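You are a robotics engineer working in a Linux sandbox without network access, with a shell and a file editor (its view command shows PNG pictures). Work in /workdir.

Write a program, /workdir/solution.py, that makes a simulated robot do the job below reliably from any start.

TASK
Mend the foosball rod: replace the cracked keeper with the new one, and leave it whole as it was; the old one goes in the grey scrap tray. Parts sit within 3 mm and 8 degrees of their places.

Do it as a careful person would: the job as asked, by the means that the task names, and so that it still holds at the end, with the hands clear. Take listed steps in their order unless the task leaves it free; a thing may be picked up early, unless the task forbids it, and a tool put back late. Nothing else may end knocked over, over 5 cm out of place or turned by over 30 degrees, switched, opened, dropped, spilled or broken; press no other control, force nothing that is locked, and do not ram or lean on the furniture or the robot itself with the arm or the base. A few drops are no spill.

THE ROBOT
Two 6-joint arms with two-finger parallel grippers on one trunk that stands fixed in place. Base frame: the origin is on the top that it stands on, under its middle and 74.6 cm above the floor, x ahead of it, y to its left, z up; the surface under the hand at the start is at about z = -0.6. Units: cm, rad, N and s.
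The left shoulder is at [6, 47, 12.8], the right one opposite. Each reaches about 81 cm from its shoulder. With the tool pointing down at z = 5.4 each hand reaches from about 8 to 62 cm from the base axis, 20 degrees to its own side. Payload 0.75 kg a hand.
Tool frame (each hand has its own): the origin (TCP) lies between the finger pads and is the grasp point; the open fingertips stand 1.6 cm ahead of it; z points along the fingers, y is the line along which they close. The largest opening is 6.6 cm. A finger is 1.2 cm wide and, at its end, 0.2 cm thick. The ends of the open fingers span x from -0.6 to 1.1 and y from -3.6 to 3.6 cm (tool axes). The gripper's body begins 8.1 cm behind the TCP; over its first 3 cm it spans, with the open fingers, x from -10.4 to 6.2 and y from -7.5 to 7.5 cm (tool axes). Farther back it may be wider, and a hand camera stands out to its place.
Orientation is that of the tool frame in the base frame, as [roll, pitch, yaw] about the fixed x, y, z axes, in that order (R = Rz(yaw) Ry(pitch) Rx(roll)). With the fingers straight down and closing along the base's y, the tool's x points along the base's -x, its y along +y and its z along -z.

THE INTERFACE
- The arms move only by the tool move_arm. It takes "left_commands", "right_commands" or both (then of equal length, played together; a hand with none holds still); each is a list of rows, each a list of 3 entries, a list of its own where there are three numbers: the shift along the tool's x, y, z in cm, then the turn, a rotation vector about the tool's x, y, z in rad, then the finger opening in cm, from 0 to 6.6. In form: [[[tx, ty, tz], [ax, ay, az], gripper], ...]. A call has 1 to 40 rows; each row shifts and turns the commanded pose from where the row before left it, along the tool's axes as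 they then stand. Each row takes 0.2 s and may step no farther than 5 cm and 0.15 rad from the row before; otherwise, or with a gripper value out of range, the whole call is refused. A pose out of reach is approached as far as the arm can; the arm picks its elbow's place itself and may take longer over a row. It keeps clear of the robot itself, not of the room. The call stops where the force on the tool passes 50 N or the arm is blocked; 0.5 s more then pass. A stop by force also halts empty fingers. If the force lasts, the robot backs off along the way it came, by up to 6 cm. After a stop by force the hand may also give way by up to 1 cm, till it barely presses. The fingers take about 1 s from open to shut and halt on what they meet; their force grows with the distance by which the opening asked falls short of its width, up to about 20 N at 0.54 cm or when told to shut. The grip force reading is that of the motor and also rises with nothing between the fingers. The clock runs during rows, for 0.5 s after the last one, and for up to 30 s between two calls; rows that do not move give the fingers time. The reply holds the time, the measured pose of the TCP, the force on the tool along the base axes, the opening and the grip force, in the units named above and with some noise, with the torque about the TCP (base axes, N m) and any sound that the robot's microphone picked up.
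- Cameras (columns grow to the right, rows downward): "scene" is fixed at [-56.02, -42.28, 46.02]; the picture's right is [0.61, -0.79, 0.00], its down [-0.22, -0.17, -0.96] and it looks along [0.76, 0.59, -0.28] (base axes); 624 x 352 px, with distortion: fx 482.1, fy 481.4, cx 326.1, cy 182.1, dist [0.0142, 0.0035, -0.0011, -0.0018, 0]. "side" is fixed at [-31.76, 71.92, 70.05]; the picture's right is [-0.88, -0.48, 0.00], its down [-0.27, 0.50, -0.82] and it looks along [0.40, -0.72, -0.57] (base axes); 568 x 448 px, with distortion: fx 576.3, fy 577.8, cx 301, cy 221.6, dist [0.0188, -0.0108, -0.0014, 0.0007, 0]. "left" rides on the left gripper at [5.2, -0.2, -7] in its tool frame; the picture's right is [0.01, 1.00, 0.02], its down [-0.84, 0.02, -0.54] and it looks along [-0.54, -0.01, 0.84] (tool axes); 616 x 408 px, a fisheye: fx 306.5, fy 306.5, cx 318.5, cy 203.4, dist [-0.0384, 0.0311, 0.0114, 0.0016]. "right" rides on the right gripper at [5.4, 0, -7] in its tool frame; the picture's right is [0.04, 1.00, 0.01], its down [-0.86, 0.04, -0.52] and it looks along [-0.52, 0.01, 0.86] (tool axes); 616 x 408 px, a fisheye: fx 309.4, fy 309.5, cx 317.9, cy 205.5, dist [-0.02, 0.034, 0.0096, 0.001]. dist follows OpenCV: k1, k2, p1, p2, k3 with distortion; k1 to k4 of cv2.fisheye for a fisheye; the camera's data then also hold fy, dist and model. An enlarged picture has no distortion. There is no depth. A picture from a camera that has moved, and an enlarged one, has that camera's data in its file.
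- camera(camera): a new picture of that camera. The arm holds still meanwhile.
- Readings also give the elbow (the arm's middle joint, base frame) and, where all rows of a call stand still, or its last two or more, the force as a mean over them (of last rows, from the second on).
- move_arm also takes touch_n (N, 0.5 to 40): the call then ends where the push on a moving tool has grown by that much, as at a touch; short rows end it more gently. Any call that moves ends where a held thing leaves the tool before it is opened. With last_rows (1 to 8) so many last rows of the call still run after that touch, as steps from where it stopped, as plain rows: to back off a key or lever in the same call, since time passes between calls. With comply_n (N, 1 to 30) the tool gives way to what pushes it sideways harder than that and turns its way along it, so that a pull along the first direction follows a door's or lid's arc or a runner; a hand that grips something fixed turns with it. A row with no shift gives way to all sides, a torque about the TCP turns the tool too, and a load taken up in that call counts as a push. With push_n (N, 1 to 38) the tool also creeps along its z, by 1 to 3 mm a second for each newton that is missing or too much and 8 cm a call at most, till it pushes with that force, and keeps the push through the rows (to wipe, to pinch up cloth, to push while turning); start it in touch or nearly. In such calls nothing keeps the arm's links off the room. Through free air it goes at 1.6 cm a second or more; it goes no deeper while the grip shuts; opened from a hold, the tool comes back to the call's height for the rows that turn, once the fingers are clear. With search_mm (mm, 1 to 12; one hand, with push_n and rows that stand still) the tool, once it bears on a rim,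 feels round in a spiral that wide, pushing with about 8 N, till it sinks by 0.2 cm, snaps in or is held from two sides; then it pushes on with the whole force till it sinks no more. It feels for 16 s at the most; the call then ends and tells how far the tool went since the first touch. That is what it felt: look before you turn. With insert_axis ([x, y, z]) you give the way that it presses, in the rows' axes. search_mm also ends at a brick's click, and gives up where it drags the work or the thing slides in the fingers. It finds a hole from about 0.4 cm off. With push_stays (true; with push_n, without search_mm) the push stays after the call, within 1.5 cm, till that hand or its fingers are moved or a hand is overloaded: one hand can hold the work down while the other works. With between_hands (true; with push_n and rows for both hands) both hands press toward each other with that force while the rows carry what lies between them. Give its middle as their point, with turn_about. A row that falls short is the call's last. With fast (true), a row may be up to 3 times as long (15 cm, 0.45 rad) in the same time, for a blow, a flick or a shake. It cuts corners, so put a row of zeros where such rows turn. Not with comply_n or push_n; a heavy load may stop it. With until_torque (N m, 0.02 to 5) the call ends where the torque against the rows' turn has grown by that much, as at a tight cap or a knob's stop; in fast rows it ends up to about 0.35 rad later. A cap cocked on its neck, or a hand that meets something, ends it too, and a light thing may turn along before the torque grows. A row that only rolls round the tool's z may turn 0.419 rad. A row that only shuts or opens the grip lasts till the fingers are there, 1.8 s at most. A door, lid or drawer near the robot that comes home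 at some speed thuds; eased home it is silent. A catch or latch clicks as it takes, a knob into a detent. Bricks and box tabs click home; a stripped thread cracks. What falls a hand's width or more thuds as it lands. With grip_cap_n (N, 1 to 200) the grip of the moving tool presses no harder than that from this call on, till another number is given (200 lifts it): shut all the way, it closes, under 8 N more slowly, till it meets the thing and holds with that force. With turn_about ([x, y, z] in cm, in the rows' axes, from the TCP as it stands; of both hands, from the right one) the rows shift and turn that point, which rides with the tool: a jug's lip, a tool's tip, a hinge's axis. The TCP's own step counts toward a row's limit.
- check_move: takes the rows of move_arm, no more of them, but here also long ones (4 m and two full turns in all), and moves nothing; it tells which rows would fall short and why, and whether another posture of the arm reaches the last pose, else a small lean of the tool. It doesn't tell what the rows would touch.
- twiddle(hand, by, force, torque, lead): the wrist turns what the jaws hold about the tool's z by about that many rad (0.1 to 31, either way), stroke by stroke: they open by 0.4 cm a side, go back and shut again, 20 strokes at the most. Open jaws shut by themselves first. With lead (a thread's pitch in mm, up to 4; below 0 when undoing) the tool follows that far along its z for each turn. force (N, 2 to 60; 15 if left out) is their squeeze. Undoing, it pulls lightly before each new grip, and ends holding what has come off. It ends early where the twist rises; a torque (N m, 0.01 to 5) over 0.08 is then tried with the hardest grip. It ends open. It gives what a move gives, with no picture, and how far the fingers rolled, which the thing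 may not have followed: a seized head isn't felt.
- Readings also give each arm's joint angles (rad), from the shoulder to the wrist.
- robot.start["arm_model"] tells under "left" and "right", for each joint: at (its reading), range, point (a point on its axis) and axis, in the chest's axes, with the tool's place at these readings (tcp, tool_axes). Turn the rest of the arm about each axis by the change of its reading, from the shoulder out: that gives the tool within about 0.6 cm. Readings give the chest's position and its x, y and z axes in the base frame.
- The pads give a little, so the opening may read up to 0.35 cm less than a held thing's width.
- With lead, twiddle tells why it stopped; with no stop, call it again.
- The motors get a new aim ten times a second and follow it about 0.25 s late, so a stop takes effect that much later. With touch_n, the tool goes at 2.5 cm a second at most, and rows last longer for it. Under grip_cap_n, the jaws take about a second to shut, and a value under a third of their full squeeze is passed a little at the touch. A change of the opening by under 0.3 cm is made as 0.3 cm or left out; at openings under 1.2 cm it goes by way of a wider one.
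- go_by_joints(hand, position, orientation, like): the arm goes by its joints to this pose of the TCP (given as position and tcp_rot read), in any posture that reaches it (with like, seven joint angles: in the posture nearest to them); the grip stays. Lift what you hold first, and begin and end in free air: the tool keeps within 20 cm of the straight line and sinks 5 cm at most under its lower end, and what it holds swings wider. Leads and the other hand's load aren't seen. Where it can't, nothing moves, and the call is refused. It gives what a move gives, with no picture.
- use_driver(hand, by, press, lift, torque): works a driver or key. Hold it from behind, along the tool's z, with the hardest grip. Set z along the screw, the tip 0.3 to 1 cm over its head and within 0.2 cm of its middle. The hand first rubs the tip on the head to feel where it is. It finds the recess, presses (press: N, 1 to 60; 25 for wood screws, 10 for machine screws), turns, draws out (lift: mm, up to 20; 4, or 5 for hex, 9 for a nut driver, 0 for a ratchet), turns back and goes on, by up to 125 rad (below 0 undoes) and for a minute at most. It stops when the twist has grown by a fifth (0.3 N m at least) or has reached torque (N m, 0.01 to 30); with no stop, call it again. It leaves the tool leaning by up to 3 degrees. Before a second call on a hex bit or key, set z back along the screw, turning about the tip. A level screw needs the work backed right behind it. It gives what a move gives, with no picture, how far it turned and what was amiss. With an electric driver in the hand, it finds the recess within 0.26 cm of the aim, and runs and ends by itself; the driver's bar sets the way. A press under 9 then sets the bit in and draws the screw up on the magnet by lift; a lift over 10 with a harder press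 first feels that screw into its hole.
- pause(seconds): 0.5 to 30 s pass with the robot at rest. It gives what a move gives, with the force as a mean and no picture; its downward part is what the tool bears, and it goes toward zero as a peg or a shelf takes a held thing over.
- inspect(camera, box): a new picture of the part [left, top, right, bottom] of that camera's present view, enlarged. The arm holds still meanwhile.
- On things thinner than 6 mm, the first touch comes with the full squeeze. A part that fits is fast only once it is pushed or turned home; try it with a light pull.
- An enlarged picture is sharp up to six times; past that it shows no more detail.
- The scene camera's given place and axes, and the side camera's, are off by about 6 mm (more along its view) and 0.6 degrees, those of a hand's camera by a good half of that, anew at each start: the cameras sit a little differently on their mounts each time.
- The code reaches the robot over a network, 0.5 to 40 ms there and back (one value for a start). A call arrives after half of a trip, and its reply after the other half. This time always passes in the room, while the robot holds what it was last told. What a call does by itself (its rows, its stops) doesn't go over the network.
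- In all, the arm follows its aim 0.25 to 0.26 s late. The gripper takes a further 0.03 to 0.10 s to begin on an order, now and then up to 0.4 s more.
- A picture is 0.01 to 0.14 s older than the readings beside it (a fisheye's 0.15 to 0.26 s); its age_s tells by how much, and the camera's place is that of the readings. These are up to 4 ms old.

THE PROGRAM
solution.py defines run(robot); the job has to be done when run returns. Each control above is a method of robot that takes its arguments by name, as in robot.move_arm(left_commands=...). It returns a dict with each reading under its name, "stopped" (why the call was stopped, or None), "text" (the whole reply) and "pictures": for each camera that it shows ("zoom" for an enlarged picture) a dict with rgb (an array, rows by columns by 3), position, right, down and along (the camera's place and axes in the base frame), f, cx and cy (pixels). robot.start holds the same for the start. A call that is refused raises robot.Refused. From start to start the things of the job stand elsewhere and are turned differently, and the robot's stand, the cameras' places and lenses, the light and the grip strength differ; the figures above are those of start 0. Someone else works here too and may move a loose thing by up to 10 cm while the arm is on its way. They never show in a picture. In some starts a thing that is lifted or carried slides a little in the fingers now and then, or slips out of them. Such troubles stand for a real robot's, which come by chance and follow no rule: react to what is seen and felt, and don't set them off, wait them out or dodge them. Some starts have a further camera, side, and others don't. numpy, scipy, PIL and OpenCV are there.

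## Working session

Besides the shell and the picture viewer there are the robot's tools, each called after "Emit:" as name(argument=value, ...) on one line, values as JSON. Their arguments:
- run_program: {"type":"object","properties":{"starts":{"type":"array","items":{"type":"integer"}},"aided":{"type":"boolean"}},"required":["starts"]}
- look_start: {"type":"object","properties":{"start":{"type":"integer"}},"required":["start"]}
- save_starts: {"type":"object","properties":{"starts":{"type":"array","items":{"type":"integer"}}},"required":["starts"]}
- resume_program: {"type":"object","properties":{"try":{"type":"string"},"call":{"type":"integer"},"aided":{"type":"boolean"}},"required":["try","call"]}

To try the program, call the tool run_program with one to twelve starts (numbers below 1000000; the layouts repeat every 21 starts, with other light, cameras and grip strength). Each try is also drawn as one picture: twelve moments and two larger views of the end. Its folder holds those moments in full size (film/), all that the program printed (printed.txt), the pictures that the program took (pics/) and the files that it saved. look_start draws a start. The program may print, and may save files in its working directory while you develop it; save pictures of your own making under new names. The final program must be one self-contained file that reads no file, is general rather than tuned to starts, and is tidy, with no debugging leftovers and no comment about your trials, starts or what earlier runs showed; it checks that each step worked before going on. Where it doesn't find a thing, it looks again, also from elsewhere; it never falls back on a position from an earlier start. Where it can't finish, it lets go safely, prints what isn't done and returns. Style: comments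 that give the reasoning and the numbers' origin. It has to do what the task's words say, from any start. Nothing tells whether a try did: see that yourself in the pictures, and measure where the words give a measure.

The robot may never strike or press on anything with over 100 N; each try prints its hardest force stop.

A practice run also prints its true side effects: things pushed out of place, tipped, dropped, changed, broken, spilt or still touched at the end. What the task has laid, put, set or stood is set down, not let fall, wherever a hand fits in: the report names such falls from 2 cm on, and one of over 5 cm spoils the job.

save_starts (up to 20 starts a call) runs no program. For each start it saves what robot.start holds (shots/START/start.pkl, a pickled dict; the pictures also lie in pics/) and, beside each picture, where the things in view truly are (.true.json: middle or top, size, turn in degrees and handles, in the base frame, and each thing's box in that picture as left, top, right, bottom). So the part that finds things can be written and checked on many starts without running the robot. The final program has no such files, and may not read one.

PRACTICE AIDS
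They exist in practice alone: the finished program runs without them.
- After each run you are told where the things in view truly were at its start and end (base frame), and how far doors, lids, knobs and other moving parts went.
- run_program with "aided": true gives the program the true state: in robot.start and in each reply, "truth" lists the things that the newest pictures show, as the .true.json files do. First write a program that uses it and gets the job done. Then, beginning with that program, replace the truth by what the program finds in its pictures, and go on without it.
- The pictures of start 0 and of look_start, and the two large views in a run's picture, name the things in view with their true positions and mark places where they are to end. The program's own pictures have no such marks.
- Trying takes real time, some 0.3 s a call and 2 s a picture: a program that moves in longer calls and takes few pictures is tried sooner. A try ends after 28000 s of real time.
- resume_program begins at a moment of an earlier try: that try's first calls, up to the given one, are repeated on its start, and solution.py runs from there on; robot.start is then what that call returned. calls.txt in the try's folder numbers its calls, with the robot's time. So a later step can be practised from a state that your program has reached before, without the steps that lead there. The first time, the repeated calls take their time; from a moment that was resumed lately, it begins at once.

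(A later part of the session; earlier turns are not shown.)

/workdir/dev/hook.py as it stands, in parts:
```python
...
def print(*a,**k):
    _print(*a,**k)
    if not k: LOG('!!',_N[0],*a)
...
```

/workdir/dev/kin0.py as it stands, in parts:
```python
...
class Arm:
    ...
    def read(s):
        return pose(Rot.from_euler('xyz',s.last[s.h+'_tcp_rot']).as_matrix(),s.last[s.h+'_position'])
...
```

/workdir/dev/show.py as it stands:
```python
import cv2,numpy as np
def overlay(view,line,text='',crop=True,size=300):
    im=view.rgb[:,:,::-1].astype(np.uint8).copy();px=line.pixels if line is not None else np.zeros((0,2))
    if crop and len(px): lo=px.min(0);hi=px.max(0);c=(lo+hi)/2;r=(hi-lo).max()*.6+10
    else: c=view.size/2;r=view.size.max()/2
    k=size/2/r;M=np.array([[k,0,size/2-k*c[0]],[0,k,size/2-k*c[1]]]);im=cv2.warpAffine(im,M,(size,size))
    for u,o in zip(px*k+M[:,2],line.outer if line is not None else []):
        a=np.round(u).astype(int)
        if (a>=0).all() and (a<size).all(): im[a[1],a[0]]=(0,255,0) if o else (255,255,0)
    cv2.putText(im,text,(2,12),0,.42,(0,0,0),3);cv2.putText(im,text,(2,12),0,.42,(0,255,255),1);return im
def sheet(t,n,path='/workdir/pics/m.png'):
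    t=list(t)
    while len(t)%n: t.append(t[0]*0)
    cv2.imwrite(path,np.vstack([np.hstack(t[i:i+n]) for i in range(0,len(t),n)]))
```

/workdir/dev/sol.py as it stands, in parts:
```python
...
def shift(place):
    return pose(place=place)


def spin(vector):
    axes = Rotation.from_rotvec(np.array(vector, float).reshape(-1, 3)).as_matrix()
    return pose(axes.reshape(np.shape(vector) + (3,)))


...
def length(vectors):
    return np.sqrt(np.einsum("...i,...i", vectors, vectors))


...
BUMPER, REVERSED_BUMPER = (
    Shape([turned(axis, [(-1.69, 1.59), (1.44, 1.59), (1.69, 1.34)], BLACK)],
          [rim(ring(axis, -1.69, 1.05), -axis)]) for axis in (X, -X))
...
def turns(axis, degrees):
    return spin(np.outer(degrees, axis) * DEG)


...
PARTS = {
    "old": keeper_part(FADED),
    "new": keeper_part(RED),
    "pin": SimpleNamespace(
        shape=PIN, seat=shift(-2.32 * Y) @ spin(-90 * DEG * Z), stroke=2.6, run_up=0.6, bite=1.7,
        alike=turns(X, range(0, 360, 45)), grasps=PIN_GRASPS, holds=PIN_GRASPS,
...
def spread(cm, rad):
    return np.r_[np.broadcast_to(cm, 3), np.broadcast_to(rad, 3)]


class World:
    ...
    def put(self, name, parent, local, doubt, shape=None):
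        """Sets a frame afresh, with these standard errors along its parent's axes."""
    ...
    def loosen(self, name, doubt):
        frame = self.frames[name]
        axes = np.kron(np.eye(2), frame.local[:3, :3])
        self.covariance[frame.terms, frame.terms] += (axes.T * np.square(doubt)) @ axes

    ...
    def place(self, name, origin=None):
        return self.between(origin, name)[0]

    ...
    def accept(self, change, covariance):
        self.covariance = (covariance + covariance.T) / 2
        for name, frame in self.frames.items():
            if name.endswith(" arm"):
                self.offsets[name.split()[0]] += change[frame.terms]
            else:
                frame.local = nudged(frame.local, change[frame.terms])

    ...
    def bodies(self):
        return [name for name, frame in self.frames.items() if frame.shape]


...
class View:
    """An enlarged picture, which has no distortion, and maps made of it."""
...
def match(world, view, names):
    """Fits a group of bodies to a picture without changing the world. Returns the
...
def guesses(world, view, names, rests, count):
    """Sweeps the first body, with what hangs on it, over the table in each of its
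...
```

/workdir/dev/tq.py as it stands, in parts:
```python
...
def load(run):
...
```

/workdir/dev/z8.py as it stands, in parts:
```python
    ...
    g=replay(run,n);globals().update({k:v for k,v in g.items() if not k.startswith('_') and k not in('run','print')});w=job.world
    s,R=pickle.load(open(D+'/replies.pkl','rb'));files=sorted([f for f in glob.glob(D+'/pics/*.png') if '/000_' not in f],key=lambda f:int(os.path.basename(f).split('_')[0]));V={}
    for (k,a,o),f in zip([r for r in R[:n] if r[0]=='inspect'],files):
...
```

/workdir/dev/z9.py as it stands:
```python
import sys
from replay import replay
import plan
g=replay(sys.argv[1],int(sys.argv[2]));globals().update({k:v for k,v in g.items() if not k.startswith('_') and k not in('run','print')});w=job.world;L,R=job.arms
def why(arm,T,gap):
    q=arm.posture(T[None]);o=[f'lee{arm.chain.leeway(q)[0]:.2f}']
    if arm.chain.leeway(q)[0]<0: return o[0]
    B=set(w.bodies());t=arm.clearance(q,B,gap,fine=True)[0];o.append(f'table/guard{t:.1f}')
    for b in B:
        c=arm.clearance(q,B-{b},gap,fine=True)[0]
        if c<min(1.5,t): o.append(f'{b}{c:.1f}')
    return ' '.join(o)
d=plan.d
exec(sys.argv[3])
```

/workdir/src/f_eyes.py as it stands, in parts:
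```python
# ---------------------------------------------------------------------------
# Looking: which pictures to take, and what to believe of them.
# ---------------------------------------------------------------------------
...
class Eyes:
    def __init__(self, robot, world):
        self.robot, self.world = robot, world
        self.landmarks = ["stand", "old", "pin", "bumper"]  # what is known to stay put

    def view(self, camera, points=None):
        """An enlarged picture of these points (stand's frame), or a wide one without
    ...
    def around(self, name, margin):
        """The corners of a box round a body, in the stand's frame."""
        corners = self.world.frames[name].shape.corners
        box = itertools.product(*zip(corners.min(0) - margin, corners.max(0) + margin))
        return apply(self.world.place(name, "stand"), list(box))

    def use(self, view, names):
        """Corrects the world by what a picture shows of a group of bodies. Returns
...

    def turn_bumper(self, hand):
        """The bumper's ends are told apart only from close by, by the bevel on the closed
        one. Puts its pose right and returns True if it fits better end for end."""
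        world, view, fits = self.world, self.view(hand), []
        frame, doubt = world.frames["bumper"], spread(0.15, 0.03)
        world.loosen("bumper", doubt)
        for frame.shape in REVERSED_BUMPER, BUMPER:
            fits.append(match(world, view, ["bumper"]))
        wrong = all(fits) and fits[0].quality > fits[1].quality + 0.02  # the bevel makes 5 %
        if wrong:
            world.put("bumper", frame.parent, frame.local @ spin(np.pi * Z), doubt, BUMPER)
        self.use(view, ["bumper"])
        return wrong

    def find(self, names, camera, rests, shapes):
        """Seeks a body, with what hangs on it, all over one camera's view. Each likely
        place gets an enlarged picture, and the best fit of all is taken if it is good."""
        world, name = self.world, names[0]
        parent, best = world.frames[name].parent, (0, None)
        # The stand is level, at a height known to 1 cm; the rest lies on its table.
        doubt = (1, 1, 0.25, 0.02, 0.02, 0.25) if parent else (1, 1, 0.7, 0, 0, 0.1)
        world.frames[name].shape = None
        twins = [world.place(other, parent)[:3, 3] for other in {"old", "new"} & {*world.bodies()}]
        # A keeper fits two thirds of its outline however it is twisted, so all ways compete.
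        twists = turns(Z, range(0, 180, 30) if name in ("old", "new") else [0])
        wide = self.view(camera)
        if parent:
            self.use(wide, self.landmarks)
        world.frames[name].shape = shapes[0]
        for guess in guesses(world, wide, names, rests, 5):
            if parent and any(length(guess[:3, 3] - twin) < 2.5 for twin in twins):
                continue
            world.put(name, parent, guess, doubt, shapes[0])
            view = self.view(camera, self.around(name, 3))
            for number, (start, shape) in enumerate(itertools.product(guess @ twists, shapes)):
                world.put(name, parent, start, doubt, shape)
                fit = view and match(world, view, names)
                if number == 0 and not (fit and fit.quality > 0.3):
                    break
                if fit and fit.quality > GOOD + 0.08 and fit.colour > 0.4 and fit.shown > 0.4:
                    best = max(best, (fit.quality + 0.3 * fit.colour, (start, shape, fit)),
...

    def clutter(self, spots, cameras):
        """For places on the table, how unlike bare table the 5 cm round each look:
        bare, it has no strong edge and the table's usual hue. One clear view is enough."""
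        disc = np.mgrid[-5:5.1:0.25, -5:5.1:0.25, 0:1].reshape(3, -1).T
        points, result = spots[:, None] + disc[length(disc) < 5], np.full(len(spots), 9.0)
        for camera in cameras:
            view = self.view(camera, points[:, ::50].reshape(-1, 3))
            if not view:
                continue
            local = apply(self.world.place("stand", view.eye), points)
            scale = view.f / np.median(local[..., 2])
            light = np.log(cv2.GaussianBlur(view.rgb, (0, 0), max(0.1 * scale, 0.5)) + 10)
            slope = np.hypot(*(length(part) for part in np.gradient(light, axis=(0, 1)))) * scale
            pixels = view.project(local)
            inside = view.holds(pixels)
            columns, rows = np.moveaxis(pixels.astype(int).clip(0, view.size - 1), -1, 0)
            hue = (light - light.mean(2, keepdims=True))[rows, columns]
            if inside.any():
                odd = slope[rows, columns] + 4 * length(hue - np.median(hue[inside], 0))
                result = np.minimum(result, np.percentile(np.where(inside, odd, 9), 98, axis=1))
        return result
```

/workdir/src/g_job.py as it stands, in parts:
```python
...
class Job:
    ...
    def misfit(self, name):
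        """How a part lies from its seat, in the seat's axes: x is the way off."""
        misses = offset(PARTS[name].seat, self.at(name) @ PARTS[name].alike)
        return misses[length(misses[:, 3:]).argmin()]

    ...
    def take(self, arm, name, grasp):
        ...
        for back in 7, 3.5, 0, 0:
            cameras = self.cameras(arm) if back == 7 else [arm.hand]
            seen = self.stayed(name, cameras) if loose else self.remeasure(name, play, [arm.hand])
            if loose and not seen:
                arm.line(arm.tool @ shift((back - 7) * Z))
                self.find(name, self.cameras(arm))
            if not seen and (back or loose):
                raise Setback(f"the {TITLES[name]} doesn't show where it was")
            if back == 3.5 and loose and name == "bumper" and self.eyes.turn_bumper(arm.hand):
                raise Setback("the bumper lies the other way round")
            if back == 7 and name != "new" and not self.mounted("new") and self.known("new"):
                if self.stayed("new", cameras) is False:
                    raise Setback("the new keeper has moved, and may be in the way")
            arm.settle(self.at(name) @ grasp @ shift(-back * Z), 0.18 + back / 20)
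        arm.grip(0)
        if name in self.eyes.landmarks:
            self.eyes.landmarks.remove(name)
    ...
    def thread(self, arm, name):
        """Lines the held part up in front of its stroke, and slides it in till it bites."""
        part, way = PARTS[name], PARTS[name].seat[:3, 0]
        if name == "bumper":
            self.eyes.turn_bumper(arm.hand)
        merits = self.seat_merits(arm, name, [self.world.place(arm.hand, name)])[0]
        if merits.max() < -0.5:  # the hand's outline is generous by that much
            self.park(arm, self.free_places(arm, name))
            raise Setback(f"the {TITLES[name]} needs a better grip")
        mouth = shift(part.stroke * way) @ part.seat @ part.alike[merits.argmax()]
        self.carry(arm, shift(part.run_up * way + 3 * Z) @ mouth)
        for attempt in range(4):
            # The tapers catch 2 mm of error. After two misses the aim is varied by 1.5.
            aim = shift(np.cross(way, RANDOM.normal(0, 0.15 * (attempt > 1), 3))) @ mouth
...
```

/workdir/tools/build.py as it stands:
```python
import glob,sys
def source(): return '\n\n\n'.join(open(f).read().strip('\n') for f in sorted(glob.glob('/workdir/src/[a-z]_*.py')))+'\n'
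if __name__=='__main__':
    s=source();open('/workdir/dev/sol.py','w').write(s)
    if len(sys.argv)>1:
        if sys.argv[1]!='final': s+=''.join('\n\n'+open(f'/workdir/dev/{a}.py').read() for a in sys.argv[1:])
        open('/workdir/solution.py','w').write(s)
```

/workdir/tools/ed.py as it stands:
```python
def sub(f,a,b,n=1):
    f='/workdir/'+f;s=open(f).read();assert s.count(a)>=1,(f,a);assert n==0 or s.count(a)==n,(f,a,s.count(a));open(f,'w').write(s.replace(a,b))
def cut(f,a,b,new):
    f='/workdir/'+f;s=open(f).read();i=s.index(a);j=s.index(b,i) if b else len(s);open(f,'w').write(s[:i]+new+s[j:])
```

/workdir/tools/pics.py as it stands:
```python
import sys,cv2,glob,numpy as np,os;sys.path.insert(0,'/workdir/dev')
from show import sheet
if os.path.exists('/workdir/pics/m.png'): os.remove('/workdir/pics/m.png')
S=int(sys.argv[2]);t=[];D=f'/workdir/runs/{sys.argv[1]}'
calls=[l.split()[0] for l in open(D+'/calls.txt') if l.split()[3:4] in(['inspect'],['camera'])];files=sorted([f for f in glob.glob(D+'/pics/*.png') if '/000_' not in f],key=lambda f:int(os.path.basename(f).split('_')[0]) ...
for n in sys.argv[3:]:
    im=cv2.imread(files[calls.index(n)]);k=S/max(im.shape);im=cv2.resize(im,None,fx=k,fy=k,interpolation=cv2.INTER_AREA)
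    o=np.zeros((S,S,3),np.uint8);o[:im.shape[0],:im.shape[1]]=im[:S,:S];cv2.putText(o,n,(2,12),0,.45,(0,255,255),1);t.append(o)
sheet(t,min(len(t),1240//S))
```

```bash
cd /workdir && export OMP_NUM_THREADS=1 && cat > /tmp/e.py <<'E'
import sys;sys.path.insert(0,'/workdir/tools')
from ed import *
sub('src/g_job.py','''        if name == "bumper":
            self.eyes.turn_bumper(arm.hand)
''','')
sub('src/g_job.py','''            if back == 3.5 and loose and name == "bumper" and self.eyes.turn_bumper(arm.hand):''',
'''            if back == 3.5 and name == "bumper" and self.eyes.turn_bumper(arm.hand):''')
sub('src/f_eyes.py','''        self.landmarks = ["stand", "old", "pin", "bumper"]  # what is known to stay put
''','''        self.landmarks = ["stand", "old", "pin", "bumper"]  # what is known to stay put
        self.sought = set()  # what hasn't been followed from a known pose on
''')
cut('src/f_eyes.py','    def turn_bumper','    def clutter','''    def turn_bumper(self, hand):
        """Only a close picture tells a found bumper's ends apart, by the bevel on the
        closed one. Puts its pose right, and returns True if it was end for end."""
        if "bumper" not in self.sought:
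            return False
        world, view, fits = self.world, self.view(hand), []
        frame, doubt = world.frames["bumper"], spread(0.15, 0.03)
        world.loosen("bumper", doubt)
        for shape in REVERSED_BUMPER, BUMPER:
            frame.shape = shape
            fits.append(match(world, view, ["bumper"]))
        wrong = all(fits) and fits[0].quality > fits[1].quality
        if wrong:
            world.put("bumper", frame.parent, frame.local @ spin(np.pi * Z), doubt, BUMPER)
        self.use(view, ["bumper"])
        return wrong

    def find(self, names, camera, rests, shapes):
        """Seeks a body, with what hangs on it, all over one camera's view. Each likely
        place gets an enlarged picture, and the best fit of all is taken if it is good."""
        world, name = self.world, names[0]
        parent, best = world.frames[name].parent, (0, None)
        # The stand is level, at a height known to 1 cm; the rest lies on its table.
        doubt = (1, 1, 0.25, 0.02, 0.02, 0.25) if parent else (1, 1, 0.7, 0, 0, 0.1)
        least = 0.82 if name == "bumper" else 0.7  # any dark corner looks a little like it
        world.frames[name].shape = None
        twins = [world.place(other, parent)[:3, 3] for other in {"old", "new"} & {*world.bodies()}]
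        wide = self.view(camera)
        if parent:
            self.use(wide, self.landmarks)
        world.frames[name].shape = shapes[0]
        for guess in guesses(world, wide, names, rests, 5):
            if parent and any(length(guess[:3, 3] - twin) < 2.5 for twin in twins):
                continue
            world.put(name, parent, guess, doubt, shapes[0])
            view = self.view(camera, self.around(name, 3))
            # The wide picture tells neither how a keeper is twisted nor how a small
            # part lies, so all these ways compete.
            starts = [guess]
            if name in ("old", "new"):
                starts += list(guess @ turns(Z, range(30, 180, 30)))
            elif name in PARTS:
                starts += list(shift(guess[:3, 3] * (1, 1, 0)) @ rests)
            for number, (start, shape) in enumerate(itertools.product(starts, shapes)):
                world.put(name, parent, start, doubt, shape)
                fit = view and match(world, view, names)
                if number == 0 and not (fit and fit.quality > 0.3):
                    break
                if fit and fit.quality > least and fit.colour > 0.4 and fit.shown > 0.4:
                    best = max(best, (fit.quality + 0.3 * fit.colour, (start, shape, fit)),
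                               key=lambda pair: pair[0])
        if not best[1]:
            world.frames[name].shape = None
            return False
        guess, shape, fit = best[1]
        world.put(name, parent, guess, doubt, shape)
        world.accept(fit.change, fit.covariance)
        self.sought.add(name)
        return True

''')
sub('src/g_job.py','''            if back == 3.5 and name == "bumper" and''','''            if back == 3.5 and loose and name == "bumper" and''')
E
python3 /tmp/e.py && python3 tools/build.py && cat > /tmp/t.txt <<'E'
import time
s=open('/workdir/src/f_eyes.py').read();exec(s,g);E=g['Eyes'](job.eyes.robot,w);E.landmarks=job.eyes.landmarks
import pickle,cv2,glob,os
D='/workdir/runs/027_start9';R=pickle.load(open(D+'/replies.pkl','rb'))[1]
files=sorted([f for f in glob.glob(D+'/pics/*.png') if '/000_' not in f],key=lambda f:int(os.path.basename(f).split('_')[0]));calls=[i+1 for i,r in enumerate(R) if r[2]['pictures']]
seq=iter(range(307,313))
def view(c,p=None):
    n=next(seq);return View(c,{**R[n-1][2]['pictures']['zoom'],'rgb':cv2.imread(files[calls.index(n)])[:,:,::-1].copy()})
E.view=view;t=time.time();print(E.find(['bumper'],'right',np.concatenate(PARTS['bumper'].rests),[BUMPER]),job.misfit('bumper'),time.time()-t)
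E
cd dev && python3 z9.py 027_start9 306 "$(cat /tmp/t.txt)" | tail -1
```

```text
True [17.33 -0.08 -8.24  0.   -0.    0.15] 5.624059200286865
```

```bash
cd /workdir && awk 'length>100{print FILENAME":"FNR": "$0}' src/*.py; python3 tools/build.py hook
```

```text
src/d_vision.py:55:             xx, yy, xy = (np.einsum("ijk,ijk->ij", *pair) for pair in ((dx, dx), (dy, dy), (dx, dy)))
src/d_vision.py:93:         return places, peaks * agrees * slope ** 2 / (slope ** 2 + 8 ** 2), colour[:, len(steps) // 2 - 5]
src/d_vision.py:115:         inner = view.project(points + 0.01 * unit(apply(local, shape.middles[shown[edge]]) - points))
src/e_arm.py:147:             if self.force[2] > 14 and count or count > 2 and miss > max(2 * within, 0.6, 0.7 * before):
src/e_arm.py:219:                         * (0.9 - 0.1 * postures[usable, 1]))  # leaning out, the shoulder sticks more
src/g_job.py:108:         rests = shift(9.5 * Z) @ turns(Z, range(-140, -39, 5))  # it lies across, bumper to the right
src/g_job.py:300:         hands = shift(spots * (1, 1, 0) + rests[0, :3, 3] + Z)[:, None] @ turns(Z, (0, 90, 180, 270))
```

Emit:
run_program(starts=[300,301,302,303,304,305,306,307,308,309,310,311])

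```text
start 300: the program ran to its end; ended at 463 s after 378 calls; force stops 0; side effects: none; picture: runs/028_start300/film.png
truly, at the start (base frame, cm): new keeper middle [26.3, -10.4, 6.3], turned -112.0 degrees; yellow lock pin middle [17.0, -1.4, 9.8], turned -92.0 degrees; black end bumper middle [17.5, -14.0, 9.8], turned 88.0 degrees; cracked keeper middle [18.0, -1.4, 7.7], turned -92.0 degrees; grey scrap tray top [2.9, 17.1, 0.1], turned -103.0 degrees; leaflet middle [45.3, 5.5, 13.0], turned -88.0 degrees; grey scrap tray middle [2.9, 17.1, 1.4], turned -103.0 degrees; figure holder middle [1.8, -15.4, 1.5], turned -148.0 degrees
truly, at the end (base frame, cm): new keeper middle [18.0, -1.4, 7.7], turned -92.0 degrees; yellow lock pin middle [17.0, -1.4, 9.8], turned -91.0 degrees; black end bumper middle [17.5, -14.0, 9.8], turned 178.0 degrees; cracked keeper middle [3.2, 17.3, 1.9], turned 79.0 degrees; grey scrap tray top [2.9, 17.1, 0.1], turned -103.0 degrees; figure holder middle [1.8, -15.4, 1.5], turned -148.0 degrees; grey scrap tray middle [2.9, 17.1, 1.4], turned -103.0 degrees; leaflet middle [45.3, 5.5, 13.0], turned -88.0 degrees
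The rod is mended.

start 301: the program ran to its end; ended at 469 s after 405 calls; force stops 0; side effects: none; picture: runs/028_start301/film.png
truly, at the start (base frame, cm): new keeper middle [5.3, -19.8, 5.7], turned -25.0 degrees; yellow lock pin middle [14.8, 0.3, 9.1], turned -94.0 degrees; black end bumper middle [14.9, -12.3, 9.1], turned 86.0 degrees; cracked keeper middle [15.8, 0.2, 7.0], turned -94.0 degrees; grey scrap tray top [2.0, 19.5, -0.5], turned -90.0 degrees; leaflet middle [39.7, -2.9, 12.4], turned -82.0 degrees; grey scrap tray middle [2.0, 19.5, 0.8], turned -90.0 degrees; figure holder middle [2.0, -9.8, 0.8], turned -94.0 degrees
truly, at the end (base frame, cm): new keeper middle [15.7, 0.2, 7.0], turned -94.0 degrees; yellow lock pin middle [14.8, 0.3, 9.2], turned -94.0 degrees; black end bumper middle [14.9, -12.3, 9.1], turned -4.0 degrees; cracked keeper middle [1.8, 18.5, 1.3], turned 87.0 degrees; grey scrap tray top [2.0, 19.3, -0.5], turned -90.0 degrees; figure holder middle [2.0, -9.8, 0.8], turned -94.0 degrees; grey scrap tray middle [2.0, 19.3, 0.8], turned -90.0 degrees; leaflet middle [39.7, -2.9, 12.4], turned -82.0 degrees
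The rod is mended.

start 302: the program ran to its end; ended at 472 s after 381 calls; force stops 0; side effects: none; picture: runs/028_start302/film.png
truly, at the start (base frame, cm): new keeper middle [-0.3, -19.8, 6.2], turned 76.0 degrees; yellow lock pin middle [10.0, -0.9, 9.6], turned -104.0 degrees; black end bumper middle [7.8, -13.3, 9.6], turned 76.0 degrees; cracked keeper middle [10.9, -1.1, 7.5], turned -104.0 degrees; grey scrap tray top [-0.4, 20.3, 0.0], turned -94.0 degrees; leaflet middle [32.0, -9.1, 12.9], turned -88.0 degrees; grey scrap tray middle [-0.4, 20.3, 1.5], turned -94.0 degrees
truly, at the end (base frame, cm): new keeper middle [10.9, -1.1, 7.5], turned 76.0 degrees; yellow lock pin middle [9.9, -0.9, 9.6], turned -105.0 degrees; black end bumper middle [7.8, -13.3, 9.6], turned -14.0 degrees; cracked keeper middle [-0.4, 18.8, 1.8], turned 94.0 degrees; grey scrap tray top [-0.4, 19.7, 0.0], turned -93.0 degrees; leaflet middle [32.0, -9.1, 12.9], turned -88.0 degrees; grey scrap tray middle [-0.4, 19.7, 1.5], turned -93.0 degrees; figure holder middle [-8.8, -12.0, 1.3], turned -126.0 degrees
The rod is mended.

start 303: the program ran to its end; ended at 462 s after 375 calls; force stops 0; side effects: none; picture: runs/028_start303/film.png
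truly, at the start (base frame, cm): new keeper middle [9.5, -0.3, 5.6], turned -7.0 degrees; yellow lock pin middle [17.5, -1.8, 9.1], turned -98.0 degrees; black end bumper middle [16.7, -14.4, 9.1], turned 82.0 degrees; cracked keeper middle [18.4, -2.0, 6.9], turned -98.0 degrees; grey scrap tray top [3.4, 17.1, -0.5], turned -99.0 degrees; leaflet middle [41.7, -9.2, 12.3], turned -80.0 degrees; grey scrap tray middle [3.4, 17.1, 0.9], turned -99.0 degrees; figure holder middle [5.8, -14.4, 0.8], turned -70.0 degrees
truly, at the end (base frame, cm): new keeper middle [18.4, -1.9, 6.9], turned 82.0 degrees; yellow lock pin middle [17.5, -1.8, 9.1], turned -98.0 degrees; black end bumper middle [16.7, -14.4, 9.1], turned 172.0 degrees; cracked keeper middle [3.0, 16.1, 1.3], turned 72.0 degrees; grey scrap tray top [3.3, 17.6, -0.5], turned -99.0 degrees; figure holder middle [5.8, -14.4, 0.8], turned -70.0 degrees; grey scrap tray middle [3.3, 17.6, 0.9], turned -99.0 degrees; leaflet middle [41.7, -9.2, 12.3], turned -80.0 degrees
The rod is mended.

start 304: the program ran to its end; ended at 495 s after 417 calls; force stops 0; side effects: none; picture: runs/028_start304/film.png
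truly, at the start (base frame, cm): new keeper middle [11.7, -24.4, 5.6], turned -17.0 degrees; yellow lock pin middle [12.0, -5.3, 9.1], turned -97.0 degrees; black end bumper middle [11.3, -17.9, 9.1], turned 83.0 degrees; cracked keeper middle [12.9, -5.5, 7.0], turned -97.0 degrees; grey scrap tray top [2.0, 14.8, -0.5], turned -101.0 degrees; leaflet middle [30.9, -2.9, 12.3], turned -104.0 degrees
truly, at the end (base frame, cm): new keeper middle [12.9, -5.4, 7.0], turned -97.0 degrees; yellow lock pin middle [12.0, -5.3, 9.1], turned -97.0 degrees; black end bumper middle [11.3, -17.9, 9.1], turned 173.0 degrees; cracked keeper middle [2.2, 13.6, 1.3], turned -78.0 degrees; grey scrap tray top [2.0, 14.8, -0.5], turned -101.0 degrees; leaflet middle [30.9, -2.9, 12.3], turned -104.0 degrees; figure holder middle [-6.5, -14.6, 0.8], turned -50.0 degrees; grey scrap tray middle [2.0, 14.8, 0.8], turned -101.0 degrees
The rod is mended.

start 305: the program ran to its end; ended at 446 s after 372 calls; force stops 0; side effects: none; picture: runs/028_start305/film.png
truly, at the start (base frame, cm): 
truly, at the end (base frame, cm): 
The rod is mended.

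start 306: the program ran to its end; ended at 445 s after 385 calls; force stops 0; side effects: none; picture: runs/028_start306/film.png
truly, at the start (base frame, cm): new keeper middle [11.9, -20.7, 5.7], turned -77.0 degrees; yellow lock pin middle [8.4, -2.2, 9.2], turned -104.0 degrees; black end bumper middle [6.2, -14.6, 9.2], turned 76.0 degrees; cracked keeper middle [9.4, -2.4, 7.1], turned -104.0 degrees; grey scrap tray top [0.2, 17.8, -0.4], turned -97.0 degrees; leaflet middle [36.4, -11.6, 12.5], turned -111.0 degrees; grey scrap tray middle [0.2, 17.8, 1.1], turned -97.0 degrees; figure holder middle [-0.3, -12.1, 0.9], turned 64.0 degrees
truly, at the end (base frame, cm): new keeper middle [9.4, -2.4, 7.1], turned -104.0 degrees; yellow lock pin middle [8.4, -2.2, 9.2], turned -105.0 degrees; black end bumper middle [6.2, -14.6, 9.2], turned 166.0 degrees; cracked keeper middle [-0.4, 16.3, 1.4], turned 82.0 degrees; grey scrap tray top [0.2, 17.8, -0.4], turned -97.0 degrees; leaflet middle [36.4, -11.6, 12.5], turned -111.0 degrees; figure holder middle [-0.3, -12.1, 0.9], turned 64.0 degrees; grey scrap tray middle [0.2, 17.8, 1.1], turned -97.0 degrees
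The rod is mended.

start 307: the program ran to its end; ended at 485 s after 400 calls; force stops 0; side effects: none; picture: runs/028_start307/film.png
truly, at the start (base frame, cm): new keeper middle [22.0, -4.3, 6.0], turned -19.0 degrees; yellow lock pin middle [11.8, -1.3, 9.4], turned -99.0 degrees; black end bumper middle [10.9, -13.9, 9.4], turned 81.0 degrees; cracked keeper middle [12.8, -1.5, 7.3], turned -99.0 degrees; grey scrap tray top [0.1, 18.4, -0.1], turned -95.0 degrees; leaflet middle [40.6, -11.0, 12.7], turned -103.0 degrees; grey scrap tray middle [0.1, 18.4, 1.3], turned -95.0 degrees; figure holder middle [-4.8, -11.8, 1.1], turned -101.0 degrees
truly, at the end (base frame, cm): new keeper middle [12.8, -1.4, 7.3], turned -99.0 degrees; yellow lock pin middle [11.9, -1.3, 9.5], turned -99.0 degrees; black end bumper middle [10.9, -13.9, 9.4], turned -9.0 degrees; cracked keeper middle [0.5, 17.4, 1.7], turned 109.0 degrees; grey scrap tray top [0.1, 18.4, -0.1], turned -95.0 degrees; leaflet middle [40.6, -11.0, 12.7], turned -103.0 degrees; figure holder middle [-4.8, -11.8, 1.1], turned -101.0 degrees; grey scrap tray middle [0.1, 18.4, 1.3], turned -95.0 degrees
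Setback: the new keeper isn't home.
The rod is mended.

start 308: the program ran to its end; ended at 478 s after 393 calls; force stops 0; side effects: none; picture: runs/028_start308/film.png
truly, at the start (base frame, cm): new keeper middle [22.5, -13.7, 6.3], turned -59.0 degrees; yellow lock pin middle [16.5, -1.5, 9.8], turned -94.0 degrees; black end bumper middle [16.7, -14.1, 9.8], turned 86.0 degrees; cracked keeper middle [17.5, -1.6, 7.7], turned -94.0 degrees; grey scrap tray top [2.4, 18.6, 0.2], turned -105.0 degrees; leaflet middle [43.6, 4.6, 13.1], turned -85.0 degrees; figure holder middle [7.3, -11.4, 1.5], turned -104.0 degrees; grey scrap tray middle [2.4, 18.6, 1.6], turned -105.0 degrees
truly, at the end (base frame, cm): new keeper middle [17.4, -1.5, 7.7], turned -94.0 degrees; yellow lock pin middle [16.5, -1.5, 9.8], turned -93.0 degrees; black end bumper middle [16.7, -14.1, 9.8], turned 176.0 degrees; cracked keeper middle [1.5, 17.4, 2.0], turned 69.0 degrees; grey scrap tray top [2.4, 18.6, 0.2], turned -105.0 degrees; figure holder middle [7.3, -11.4, 1.5], turned -104.0 degrees; grey scrap tray middle [2.4, 18.6, 1.6], turned -105.0 degrees; leaflet middle [43.6, 4.6, 13.1], turned -85.0 degrees
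The rod is mended.

start 309: the program ran to its end; ended at 473 s after 386 calls; force stops 0; side effects: none; picture: runs/028_start309/film.png
truly, at the start (base frame, cm): new keeper middle [26.6, -12.2, 5.8], turned 6.0 degrees; yellow lock pin middle [18.0, -1.4, 9.3], turned -94.0 degrees; black end bumper middle [18.1, -14.1, 9.3], turned 86.0 degrees; cracked keeper middle [19.0, -1.5, 7.2], turned -94.0 degrees; grey scrap tray top [4.9, 17.3, -0.4], turned -93.0 degrees; leaflet middle [50.1, 7.6, 12.5], turned -88.0 degrees; figure holder middle [6.1, -18.2, 1.0], turned -109.0 degrees; grey scrap tray middle [4.9, 17.3, 0.9], turned -93.0 degrees
truly, at the end (base frame, cm): new keeper middle [19.0, -1.5, 7.2], turned 87.0 degrees; yellow lock pin middle [18.0, -1.5, 9.3], turned -93.0 degrees; black end bumper middle [18.1, -14.1, 9.3], turned 176.0 degrees; cracked keeper middle [4.7, 16.8, 1.4], turned 80.0 degrees; grey scrap tray top [4.9, 17.3, -0.4], turned -93.0 degrees; figure holder middle [6.1, -18.2, 1.0], turned -109.0 degrees; grey scrap tray middle [4.9, 17.3, 0.9], turned -93.0 degrees; leaflet middle [50.1, 7.6, 12.5], turned -88.0 degrees
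The rod is mended.

start 310: the program ran to its end; ended at 468 s after 376 calls; force stops 0; side effects: none; picture: runs/028_start310/film.png
truly, at the start (base frame, cm): new keeper middle [5.1, -22.0, 6.4], turned 22.0 degrees; yellow lock pin middle [12.3, -3.2, 9.8], turned -97.0 degrees; black end bumper middle [11.7, -15.8, 9.8], turned 83.0 degrees; cracked keeper middle [13.3, -3.3, 7.7], turned -97.0 degrees; grey scrap tray top [1.1, 16.7, 0.3], turned -95.0 degrees; leaflet middle [39.0, -8.3, 13.1], turned -98.0 degrees; grey scrap tray middle [1.1, 16.7, 1.7], turned -95.0 degrees; figure holder middle [-1.9, -15.1, 1.5], turned -139.0 degrees
truly, at the end (base frame, cm): new keeper middle [13.3, -3.3, 7.7], turned 83.0 degrees; yellow lock pin middle [12.3, -3.2, 9.9], turned -97.0 degrees; black end bumper middle [11.7, -15.8, 9.8], turned 173.0 degrees; cracked keeper middle [1.2, 15.5, 2.1], turned -83.0 degrees; grey scrap tray top [1.1, 16.7, 0.3], turned -95.0 degrees; figure holder middle [-1.9, -15.1, 1.5], turned -139.0 degrees; leaflet middle [39.0, -8.3, 13.1], turned -98.0 degrees; grey scrap tray middle [1.1, 16.7, 1.7], turned -95.0 degrees
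The rod is mended.

start 311: the program ran to its end; ended at 500 s after 404 calls; force stops 0; side effects: none; picture: runs/028_start311/film.png
truly, at the start (base frame, cm): new keeper middle [20.3, 0.2, 5.7], turned 94.0 degrees; yellow lock pin middle [9.8, -0.6, 9.1], turned -100.0 degrees; black end bumper middle [8.6, -13.1, 9.1], turned 80.0 degrees; cracked keeper middle [10.8, -0.8, 7.0], turned -100.0 degrees; grey scrap tray top [-0.4, 20.0, -0.5], turned -105.0 degrees; leaflet middle [38.3, 1.4, 12.4], turned -97.0 degrees
truly, at the end (base frame, cm): new keeper middle [10.8, -0.7, 7.0], turned 80.0 degrees; yellow lock pin middle [9.8, -0.6, 9.2], turned -99.0 degrees; black end bumper middle [8.6, -13.1, 9.1], turned 170.0 degrees; cracked keeper middle [-0.6, 19.3, 1.3], turned 70.0 degrees; grey scrap tray top [-0.4, 19.9, -0.5], turned -105.0 degrees; figure holder middle [-4.6, -13.1, 0.8], turned -49.0 degrees; grey scrap tray middle [-0.4, 19.9, 0.9], turned -105.0 degrees; leaflet middle [38.3, 1.4, 12.4], turned -97.0 degrees
Setback: the bumper doesn't show where it was.
The rod is mended.
```

```bash
cd /workdir && grep -n "pic.*check>" runs/028_start302/log.txt | head -20; grep "pic" runs/028_start302/log.txt | sed -n '8,24p'; python3 - <<'E'
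import json
d=json.load(open('/workdir/shots/8/pics/000_side.true.json'))
print(json.dumps(d)[:1800])
E
```

```text
830:363 pic left check>remeasure
832:364 pic right check>remeasure
835:365 pic scene check>remeasure
837:366 pic side check>remeasure
840:367 pic left check>remeasure
843:368 pic right check>remeasure
846:369 pic scene check>remeasure
849:370 pic side check>remeasure
852:371 pic left check>remeasure
855:372 pic right check>remeasure
858:373 pic scene check>remeasure
861:374 pic side check>remeasure
864:375 pic left check>remeasure
867:376 pic right check>remeasure
870:377 pic scene check>remeasure
873:378 pic side check>remeasure
875:379 pic left check>locate>stayed
878:380 pic scene check>locate>stayed
880:381 pic side check>locate>stayed
10 pic scene survey>find
11 pic scene survey
12 pic scene survey
13 pic side survey
14 pic side survey
15 pic left survey
16 pic right survey
17 pic scene survey>find>find
18 pic scene survey>find>find
19 pic scene survey>find>find
20 pic scene survey>find>find
21 pic scene survey>find>find
22 pic scene survey>find>find
23 pic scene survey
24 pic side survey
25 pic scene survey>find
26 pic scene survey>find
{"time_s": 0.0, "things": [{"name": "new keeper", "centre": [-0.3, -19.8, 6.2], "size": [3.6, 2.8, 13.1], "yaw": 76.0, "tilt": 0, "foot_top_z": [-0.4, 12.7], "box": [318, 325, 338, 362]}, {"name": "yellow lock pin", "centre": [10.0, -0.9, 9.6], "size": [1.9, 1.9, 4.3], "yaw": -104.0, "tilt": 90, "foot_top_z": [8.7, 10.6], "box": [305, 240, 315, 249]}, {"name": "black end bumper", "centre": [7.8, -13.3, 9.6], "size": [3.2, 3.2, 3.4], "yaw": 76.0, "tilt": 90, "foot_top_z": [8.0, 11.2], "box": [331, 279, 352, 301]}, {"name": "cracked keeper", "centre": [10.9, -1.1, 7.5], "size": [3.6, 2.8, 13.1], "yaw": -104.0, "tilt": 0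, "foot_top_z": [1.0, 14.1], "box": [312, 227, 329, 268]}, {"name": "grey scrap tray", "top": [-0.4, 20.3, 0.0], "size": [16.1, 11.1], "yaw": -94.0}, {"name": "leaflet", "centre": [32.0, -9.0, 12.9], "size": [42.0, 19.3, 26.5], "yaw": -88.0, "tilt": 0, "foot_top_z": [-0.4, 26.2], "box": [324, 108, 536, 338]}, {"name": "grey scrap tray", "centre": [-0.4, 20.3, 1.5], "size": [17.4, 12.4, 3.7], "yaw": -94.0, "tilt": 0, "foot_top_z": [-0.4, 3.3], "box": [188, 180, 268, 261]}]}
```

```bash
cd /workdir && python3 tools/pics.py 028_start302 400 12 14 23 365 366 24
```

```text
(no output)
```

View /workdir/pics/m.png

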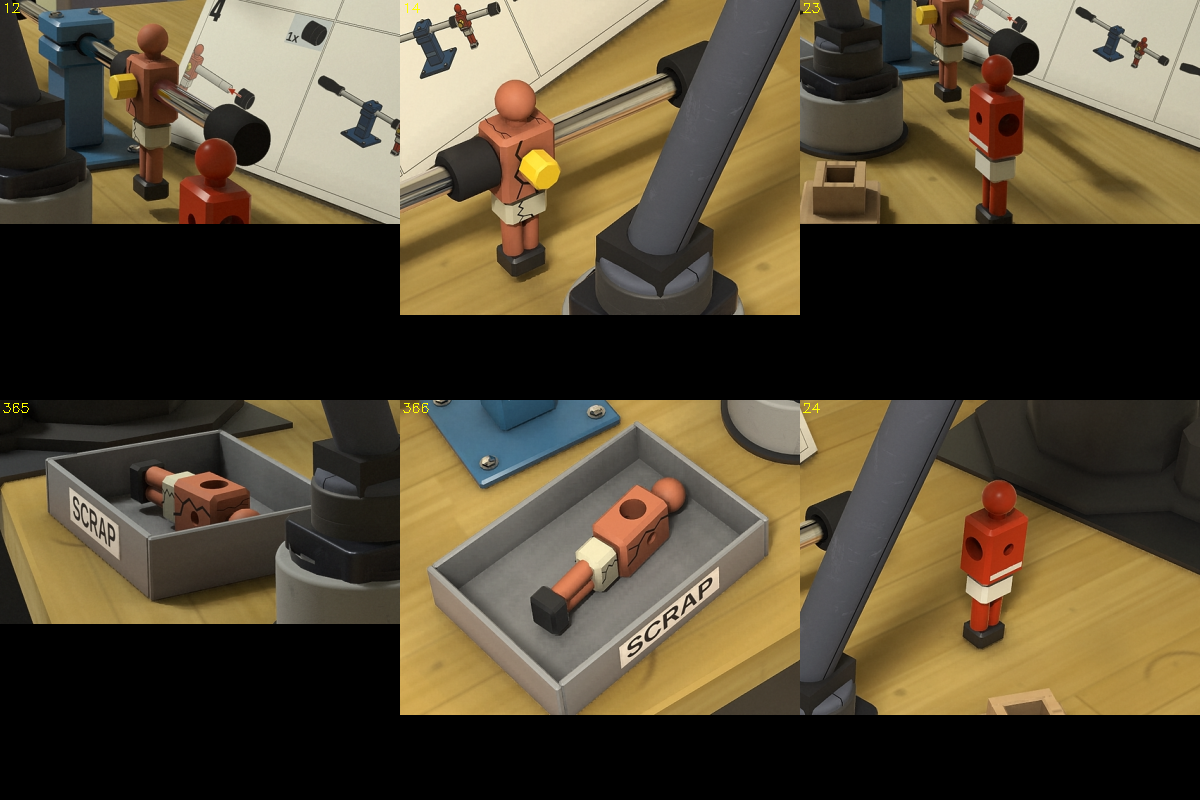

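```bash
cd /workdir && python3 - <<'E'
import cv2,glob,os,numpy as np,re
t=[]
for r in ('028_start300','028_start302','028_start306','028_start310'):
    D='/workdir/runs/'+r
    calls=[l.split()[0] for l in open(D+'/calls.txt') if l.split()[3:4] in(['inspect'],['camera'])];files=sorted([f for f in glob.glob(D+'/pics/*.png') if '/000_' not in f],key=lambda f:int(os.path.basename(f).split('_')[0]))
    n=[l.split()[0] for l in open(D+'/log.txt') if 'pic side check>remeasure' in l][1]
    im=cv2.imread(files[calls.index(n)]);h,w=im.shape[:2];im=im[:,w//2-h//3:w//2+h//3];t.append(cv2.resize(im,(300,450)))
cv2.imwrite('/workdir/pics/m.png',np.hstack(t))
E
```

```text
(no output)
```

View /workdir/pics/m.png

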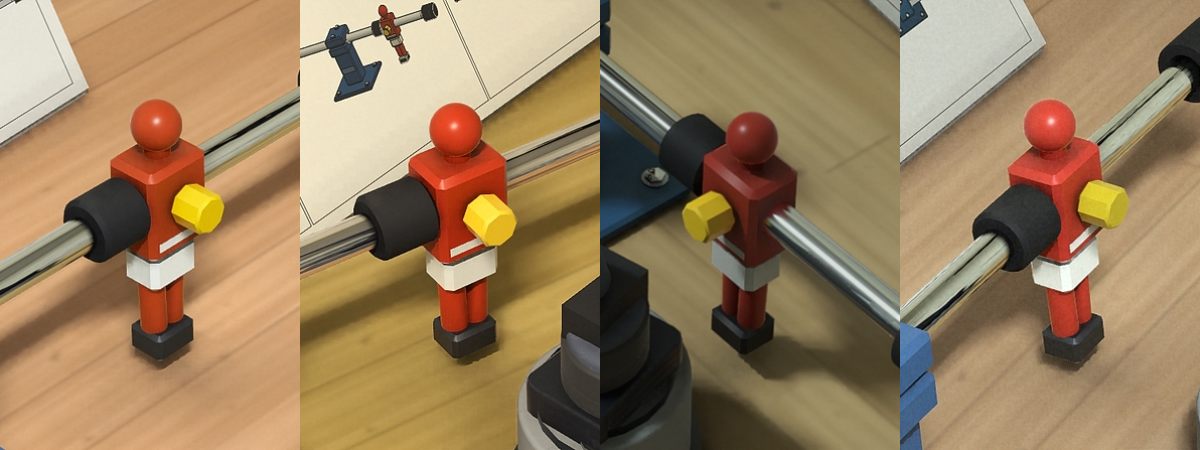

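```bash
cd /workdir && cat dev/plan.py dev/z6.py; for f in z7 z8 z10 z11 z12 z13; do echo "== $f"; head -c 300 dev/$f.py; done
```

```text
"""fake(start): a Job with the true places, no robot"""
import pickle,json,glob,sys
from sol import *
np.set_printoptions(precision=2,suppress=True,linewidth=200)
def truth(n):
    T={}
    for f in glob.glob(f'/workdir/shots/{n}/pics/*.true.json'):
        t=json.load(open(f));t=t if isinstance(t,list) else t.get('things',t)
        for x in t:
            if 'centre' in x or 'middle' in x: T[x['name']]=x
    return T
def fake(n):
    s=pickle.load(open(f'/workdir/shots/{n}/start.pkl','rb'));T=truth(n)
    if 'cracked keeper' not in T: return None
    job=Job(SimpleNamespace(start=s));w=job.world;P=lambda k,dz:shift(np.array(T[k]['centre'])+dz*Z)@spin(T[k]['yaw']*DEG*Z)
    S=P('cracked keeper',2.08);w.put('stand',None,S,spread(0,0),STAND)
    for k in ('old','pin','bumper'): w.frames[k].shape=PARTS[k].shape
    w.put('new','stand',inv(S)@P('new keeper',2.08),spread(0,0),PARTS['new'].shape)
    w.put('tray','stand',inv(S)@(P('grey scrap tray',-1.75) if 'grey scrap tray' in T else shift((1,18,S[2,3]-10))@spin(-95*DEG*Z)),spread(0,0),TRAYS[0])
    foot=max(8,job.at('new')[1,3]+2.5);w.put("leaflet","stand",shift((0,foot,TABLE))@spin(-27*DEG*X),spread(0,0),Shape([block((-30,30),(0,20),(3,30))]))
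    for a in job.arms:
        x,y,z,h=LOOKOUTS[a.hand][0];put(job,a,inv(S)@shift((x,y,z))@spin(h*DEG*Z)@spin(np.pi*X))
    return job
def put(job,a,tool):
    q=a.posture(tool);job.world.follow(a.hand,a.chain.tool(q),q)
def d(T): return f'z{T[:3,2].round(1)} x{T[:3,0].round(1)}'.replace('  ',' ').replace('[ ','[').replace(' ]',']')
def why(job,arm,T,gap):
    w=job.world;q=arm.posture(T[None]);o=[f'lee{arm.chain.leeway(q)[0]:.2f}']
    if arm.chain.leeway(q)[0]<0: return o[0]
    B=set(w.bodies());t=arm.clearance(q,B,gap,fine=True)[0]
    if t<1.5:o.append(f'table{t:.1f}')
    for b in B:
        c=arm.clearance(q,B-{b},gap,fine=True)[0]
        if c<min(1.5,t): o.append(f'{b}{c:.1f}')
    return ' '.join(o)
from plan import *
import time
for n in map(int,sys.argv[1:]):
    job=None
    for m in (n,n+21,n+42,n+63):
        try: job=job or fake(m)
        except FileNotFoundError: pass
    if not job: print(n,'none');continue
    L,R=job.arms;o=[]
    o.append('pin%.2f'%job.best_grasp(L,'pin')[1]);o.append('bump%.2f'%job.best_grasp(R,'bumper')[1])
    for k in('pin','bumper'): job.world.frames[k].shape=None
    t=time.time();g,m=job.best_grasp(R,'old');o.append('old%.2f'%m)
    if g is not None:
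        m,arc,T=job.plan_laying(R,'old',g);o.append('lay%.2f rise%.0f '%(m,np.arcsin(arc[0][2,2])/DEG)+why(job,R,shift(4*Z)@T[0],4)+' | '+why(job,R,T[-1],4))
    print(n,*o,'%.0fs'%(time.time()-t),flush=True)
== z7
from plan import *
s,R=pickle.load(open('/workdir/runs/018_start118/replies.pkl','rb'))
T=read_tool(R[303][2],'right');S=shift((12.8,-1.5,9.4))@spin(-99*DEG*Z)
print('rod end top in tool',apply(inv(T)@S,[(12.9,0,0.8),(9,0,0.8),(7,0,.8)]))
for n in range(21):
    t={}
    for m in (n,n+21,n+42,n+63):== z8
import sys,numpy as np,cv2,pickle,glob,os,time
from replay import replay
from show import *
import plan
tiles=[]
for run in sys.argv[2:]:
    D=f'/workdir/runs/{run}';L=[l.split() for l in open(D+'/log.txt') if l[0].isdigit()];n=max(int(l[0]) for l in L if 'survey' in l[3])
    g=replay(run,n);globa== z10
import sys,re,numpy as np,replay,builtins,os
run=sys.argv[1];D=f'/workdir/runs/{run}'
s=open(D+'/solution.py').read().replace("            stuck = np.abs(self.angles - start) < 0.002\n","            stuck = np.abs(self.angles - start) < 0.002\n            RES.append((np.abs(self.lead-wanted).max(),_== z11
import sys,re
from replay import replay
for run in sys.argv[1:]:
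    L=open(f'/workdir/runs/{run}/log.txt').read().split('\n');n=0
    for l in L:
        m=re.match(r'(\d+) pic (\w+) (\S+)',l)
        if m and m[3].endswith('find>find'):
            if m[2]!='scene': break
            n=int(m[1])
 == z12
from plan import *
V=[(0.2,0.95),(-0.3,1.15),(0.35,0.6),(0.2,0.6),(0.0,0.6),(-0.1,0.6),(-0.1,0.75),(-0.2,0.75)]
print('  ',*V)
for n in map(int,sys.argv[1:]):
    job=None
    for m in (n,n+21,n+42,n+63):
        try: job=job or fake(m)
        except FileNotFoundError: pass
    L,R=job.arms;o=[];jo== z13
import sys,glob,re,pickle,numpy as np
from replay import replay
import plan
o=[]
for D in sorted(glob.glob('/workdir/runs/01[4-689]*'))[int(sys.argv[1])::2]:
    m=int(D.split('start')[1])%21;t={}
    for mm in (m,m+21,m+42,m+63):
        if 'cracked keeper' not in t: t=plan.truth(mm)
    l=[l for l
```

```bash
cd /workdir && python3 - <<'E'
import json,glob,numpy as np,collections
np.set_printoptions(precision=1,suppress=True,linewidth=200)
sz=collections.defaultdict(set)
for n in range(21):
    T={}
    for m in (n,n+21,n+42,n+63):
        for f in glob.glob(f'shots/{m}/pics/*.true.json'):
            for t in json.load(open(f))['things']:
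                if 'centre' in t: T.setdefault(t['name'],t);sz[t['name']].add(tuple(t['size']))
    if 'cracked keeper' not in T: continue
    k=T['cracked keeper'];a=np.radians(k['yaw']);R=np.array([[np.cos(a),np.sin(a)],[-np.sin(a),np.cos(a)]]);c=np.array(k['centre'][:2])
    f=lambda s:(R@(np.array(T[s]['centre'][:2])-c),round((T[s]['yaw']-k['yaw']+180)%360-180)) if s in T else ('-',)
    print(n,c,k['yaw'],'post',R@-c,'new',*f('new keeper'),'tray',*f('grey scrap tray'),'hold',*f('figure holder'),'leaf',*f('leaflet'))
print({k:len(v) for k,v in sz.items()},sz['figure holder'])
E
```

```text
0 [14.6 -2.8] -103.0 post [  0.6 -14.9] new [4.6 9. ] 85 tray [-17.6 -15.3] -2 hold [ 15.3 -11.7] 42 leaf [-3.  29.5] 5
2 [19.4  0.1] -92.0 post [  0.8 -19.4] new [19.9 -5.5] 140 tray [-17.7 -14.8] 3 hold [ 12.1 -11.6] -4 leaf [-7.6 20.8] -19
3 [14.6  0. ] -100.0 post [  2.5 -14.4] new [13.4  5.1] -159 tray [-16.9 -17. ] 4 hold [ 13.3 -14.2] -8 leaf [ 5.8 24.1] 7
4 [20.6 -1.1] -94.0 post [  0.3 -20.6] new [6.2 3.5] 40 tray [-17.4 -12.8] -1 hold [10.4 -6.7] 41 leaf [-11.3  19.9] -1
5 [12.  -2.1] -102.0 post [  0.4 -12.2] new [12.1  9.8] -173 tray [-18.1 -14.2] -19 hold - leaf [-3.1 27.4] -13
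6 [18.  -1.4] -92.0 post [ -0.8 -18. ] new [8.7 8.6] -20 tray [-18.  -15.7] -11 hold [ 14.6 -15.7] -56 leaf [-7.8 27. ] 4
7 [15.8  0.2] -94.0 post [  1.3 -15.7] new [20.7 -9.1] 69 tray [-18.3 -15.1] 4 hold [ 10.9 -13.1] 0 leaf [ 1.4 24.1] 12
8 [10.9 -1.1] -104.0 post [  1.6 -10.8] new [20.9 -6.3] -180 tray [-18.  -16.1] 10 hold - leaf [ 2.6 22.4] 16
9 [18.4 -2. ] -98.0 post [  0.6 -18.5] new [-0.4 -9. ] 91 tray [-16.8 -17.5] -1 hold [ 14.  -10.8] 28 leaf [ 3.9 24.1] 18
10 [12.9 -5.5] -97.0 post [ -3.9 -13.5] new [18.9  1.1] 80 tray - hold - leaf [-4.8 17.5] -7
12 [ 9.4 -2.4] -104.0 post [-0.1 -9.7] new [17.2  6.9] 27 tray [-17.4 -13.8] 7 hold [11.8 -7.1] 168 leaf [ 2.4 28.4] -7
13 [12.8 -1.5] -99.0 post [  0.5 -12.9] new [1.3 9.5] 80 tray [-17.7 -15.7] 4 hold [ 12.9 -15.8] -2 leaf [ 5.  28.9] -4
14 [17.5 -1.6] -94.0 post [ -0.4 -17.6] new [11.7  5.8] 35 tray [-19.1 -16.5] -11 hold [10.5 -9.5] -10 leaf [-8.  25.6] 9
15 [19.  -1.5] -94.0 post [ -0.2 -19.1] new [10.1  8.3] 100 tray [-17.8 -15.4] 1 hold [ 17.6 -11.7] -15 leaf [-11.2  30.4] 6
16 [13.3 -3.3] -97.0 post [ -1.7 -13.6] new [19.6 -5.9] 119 tray [-18.4 -14.5] 2 hold - leaf [ 1.8 26.1] -1
17 [10.8 -0.8] -100.0 post [  1.1 -10.8] new [-2.6  9.2] -166 tray - hold [ 14.8 -12.9] 51 leaf [-6.9 26.7] 3
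18 [19.7 -0.4] -89.0 post [ -0.7 -19.7] new [0.4 7.1] -102 tray [-18.1 -15.7] -10 hold [ 17.2 -14.9] 23 leaf [-7.4 26. ] -8
19 [16.5 -5.9] -100.0 post [ -2.9 -17.3] new [15.3 -5.1] 19 tray [-18.2 -15.9] 2 hold - leaf [-12.2  24.8] 20
{'new keeper': 1, 'yellow lock pin': 1, 'black end bumper': 1, 'cracked keeper': 1, 'leaflet': 1, 'grey scrap tray': 16, 'figure holder': 1} {(7.0, 6.0, 3.4)}
```

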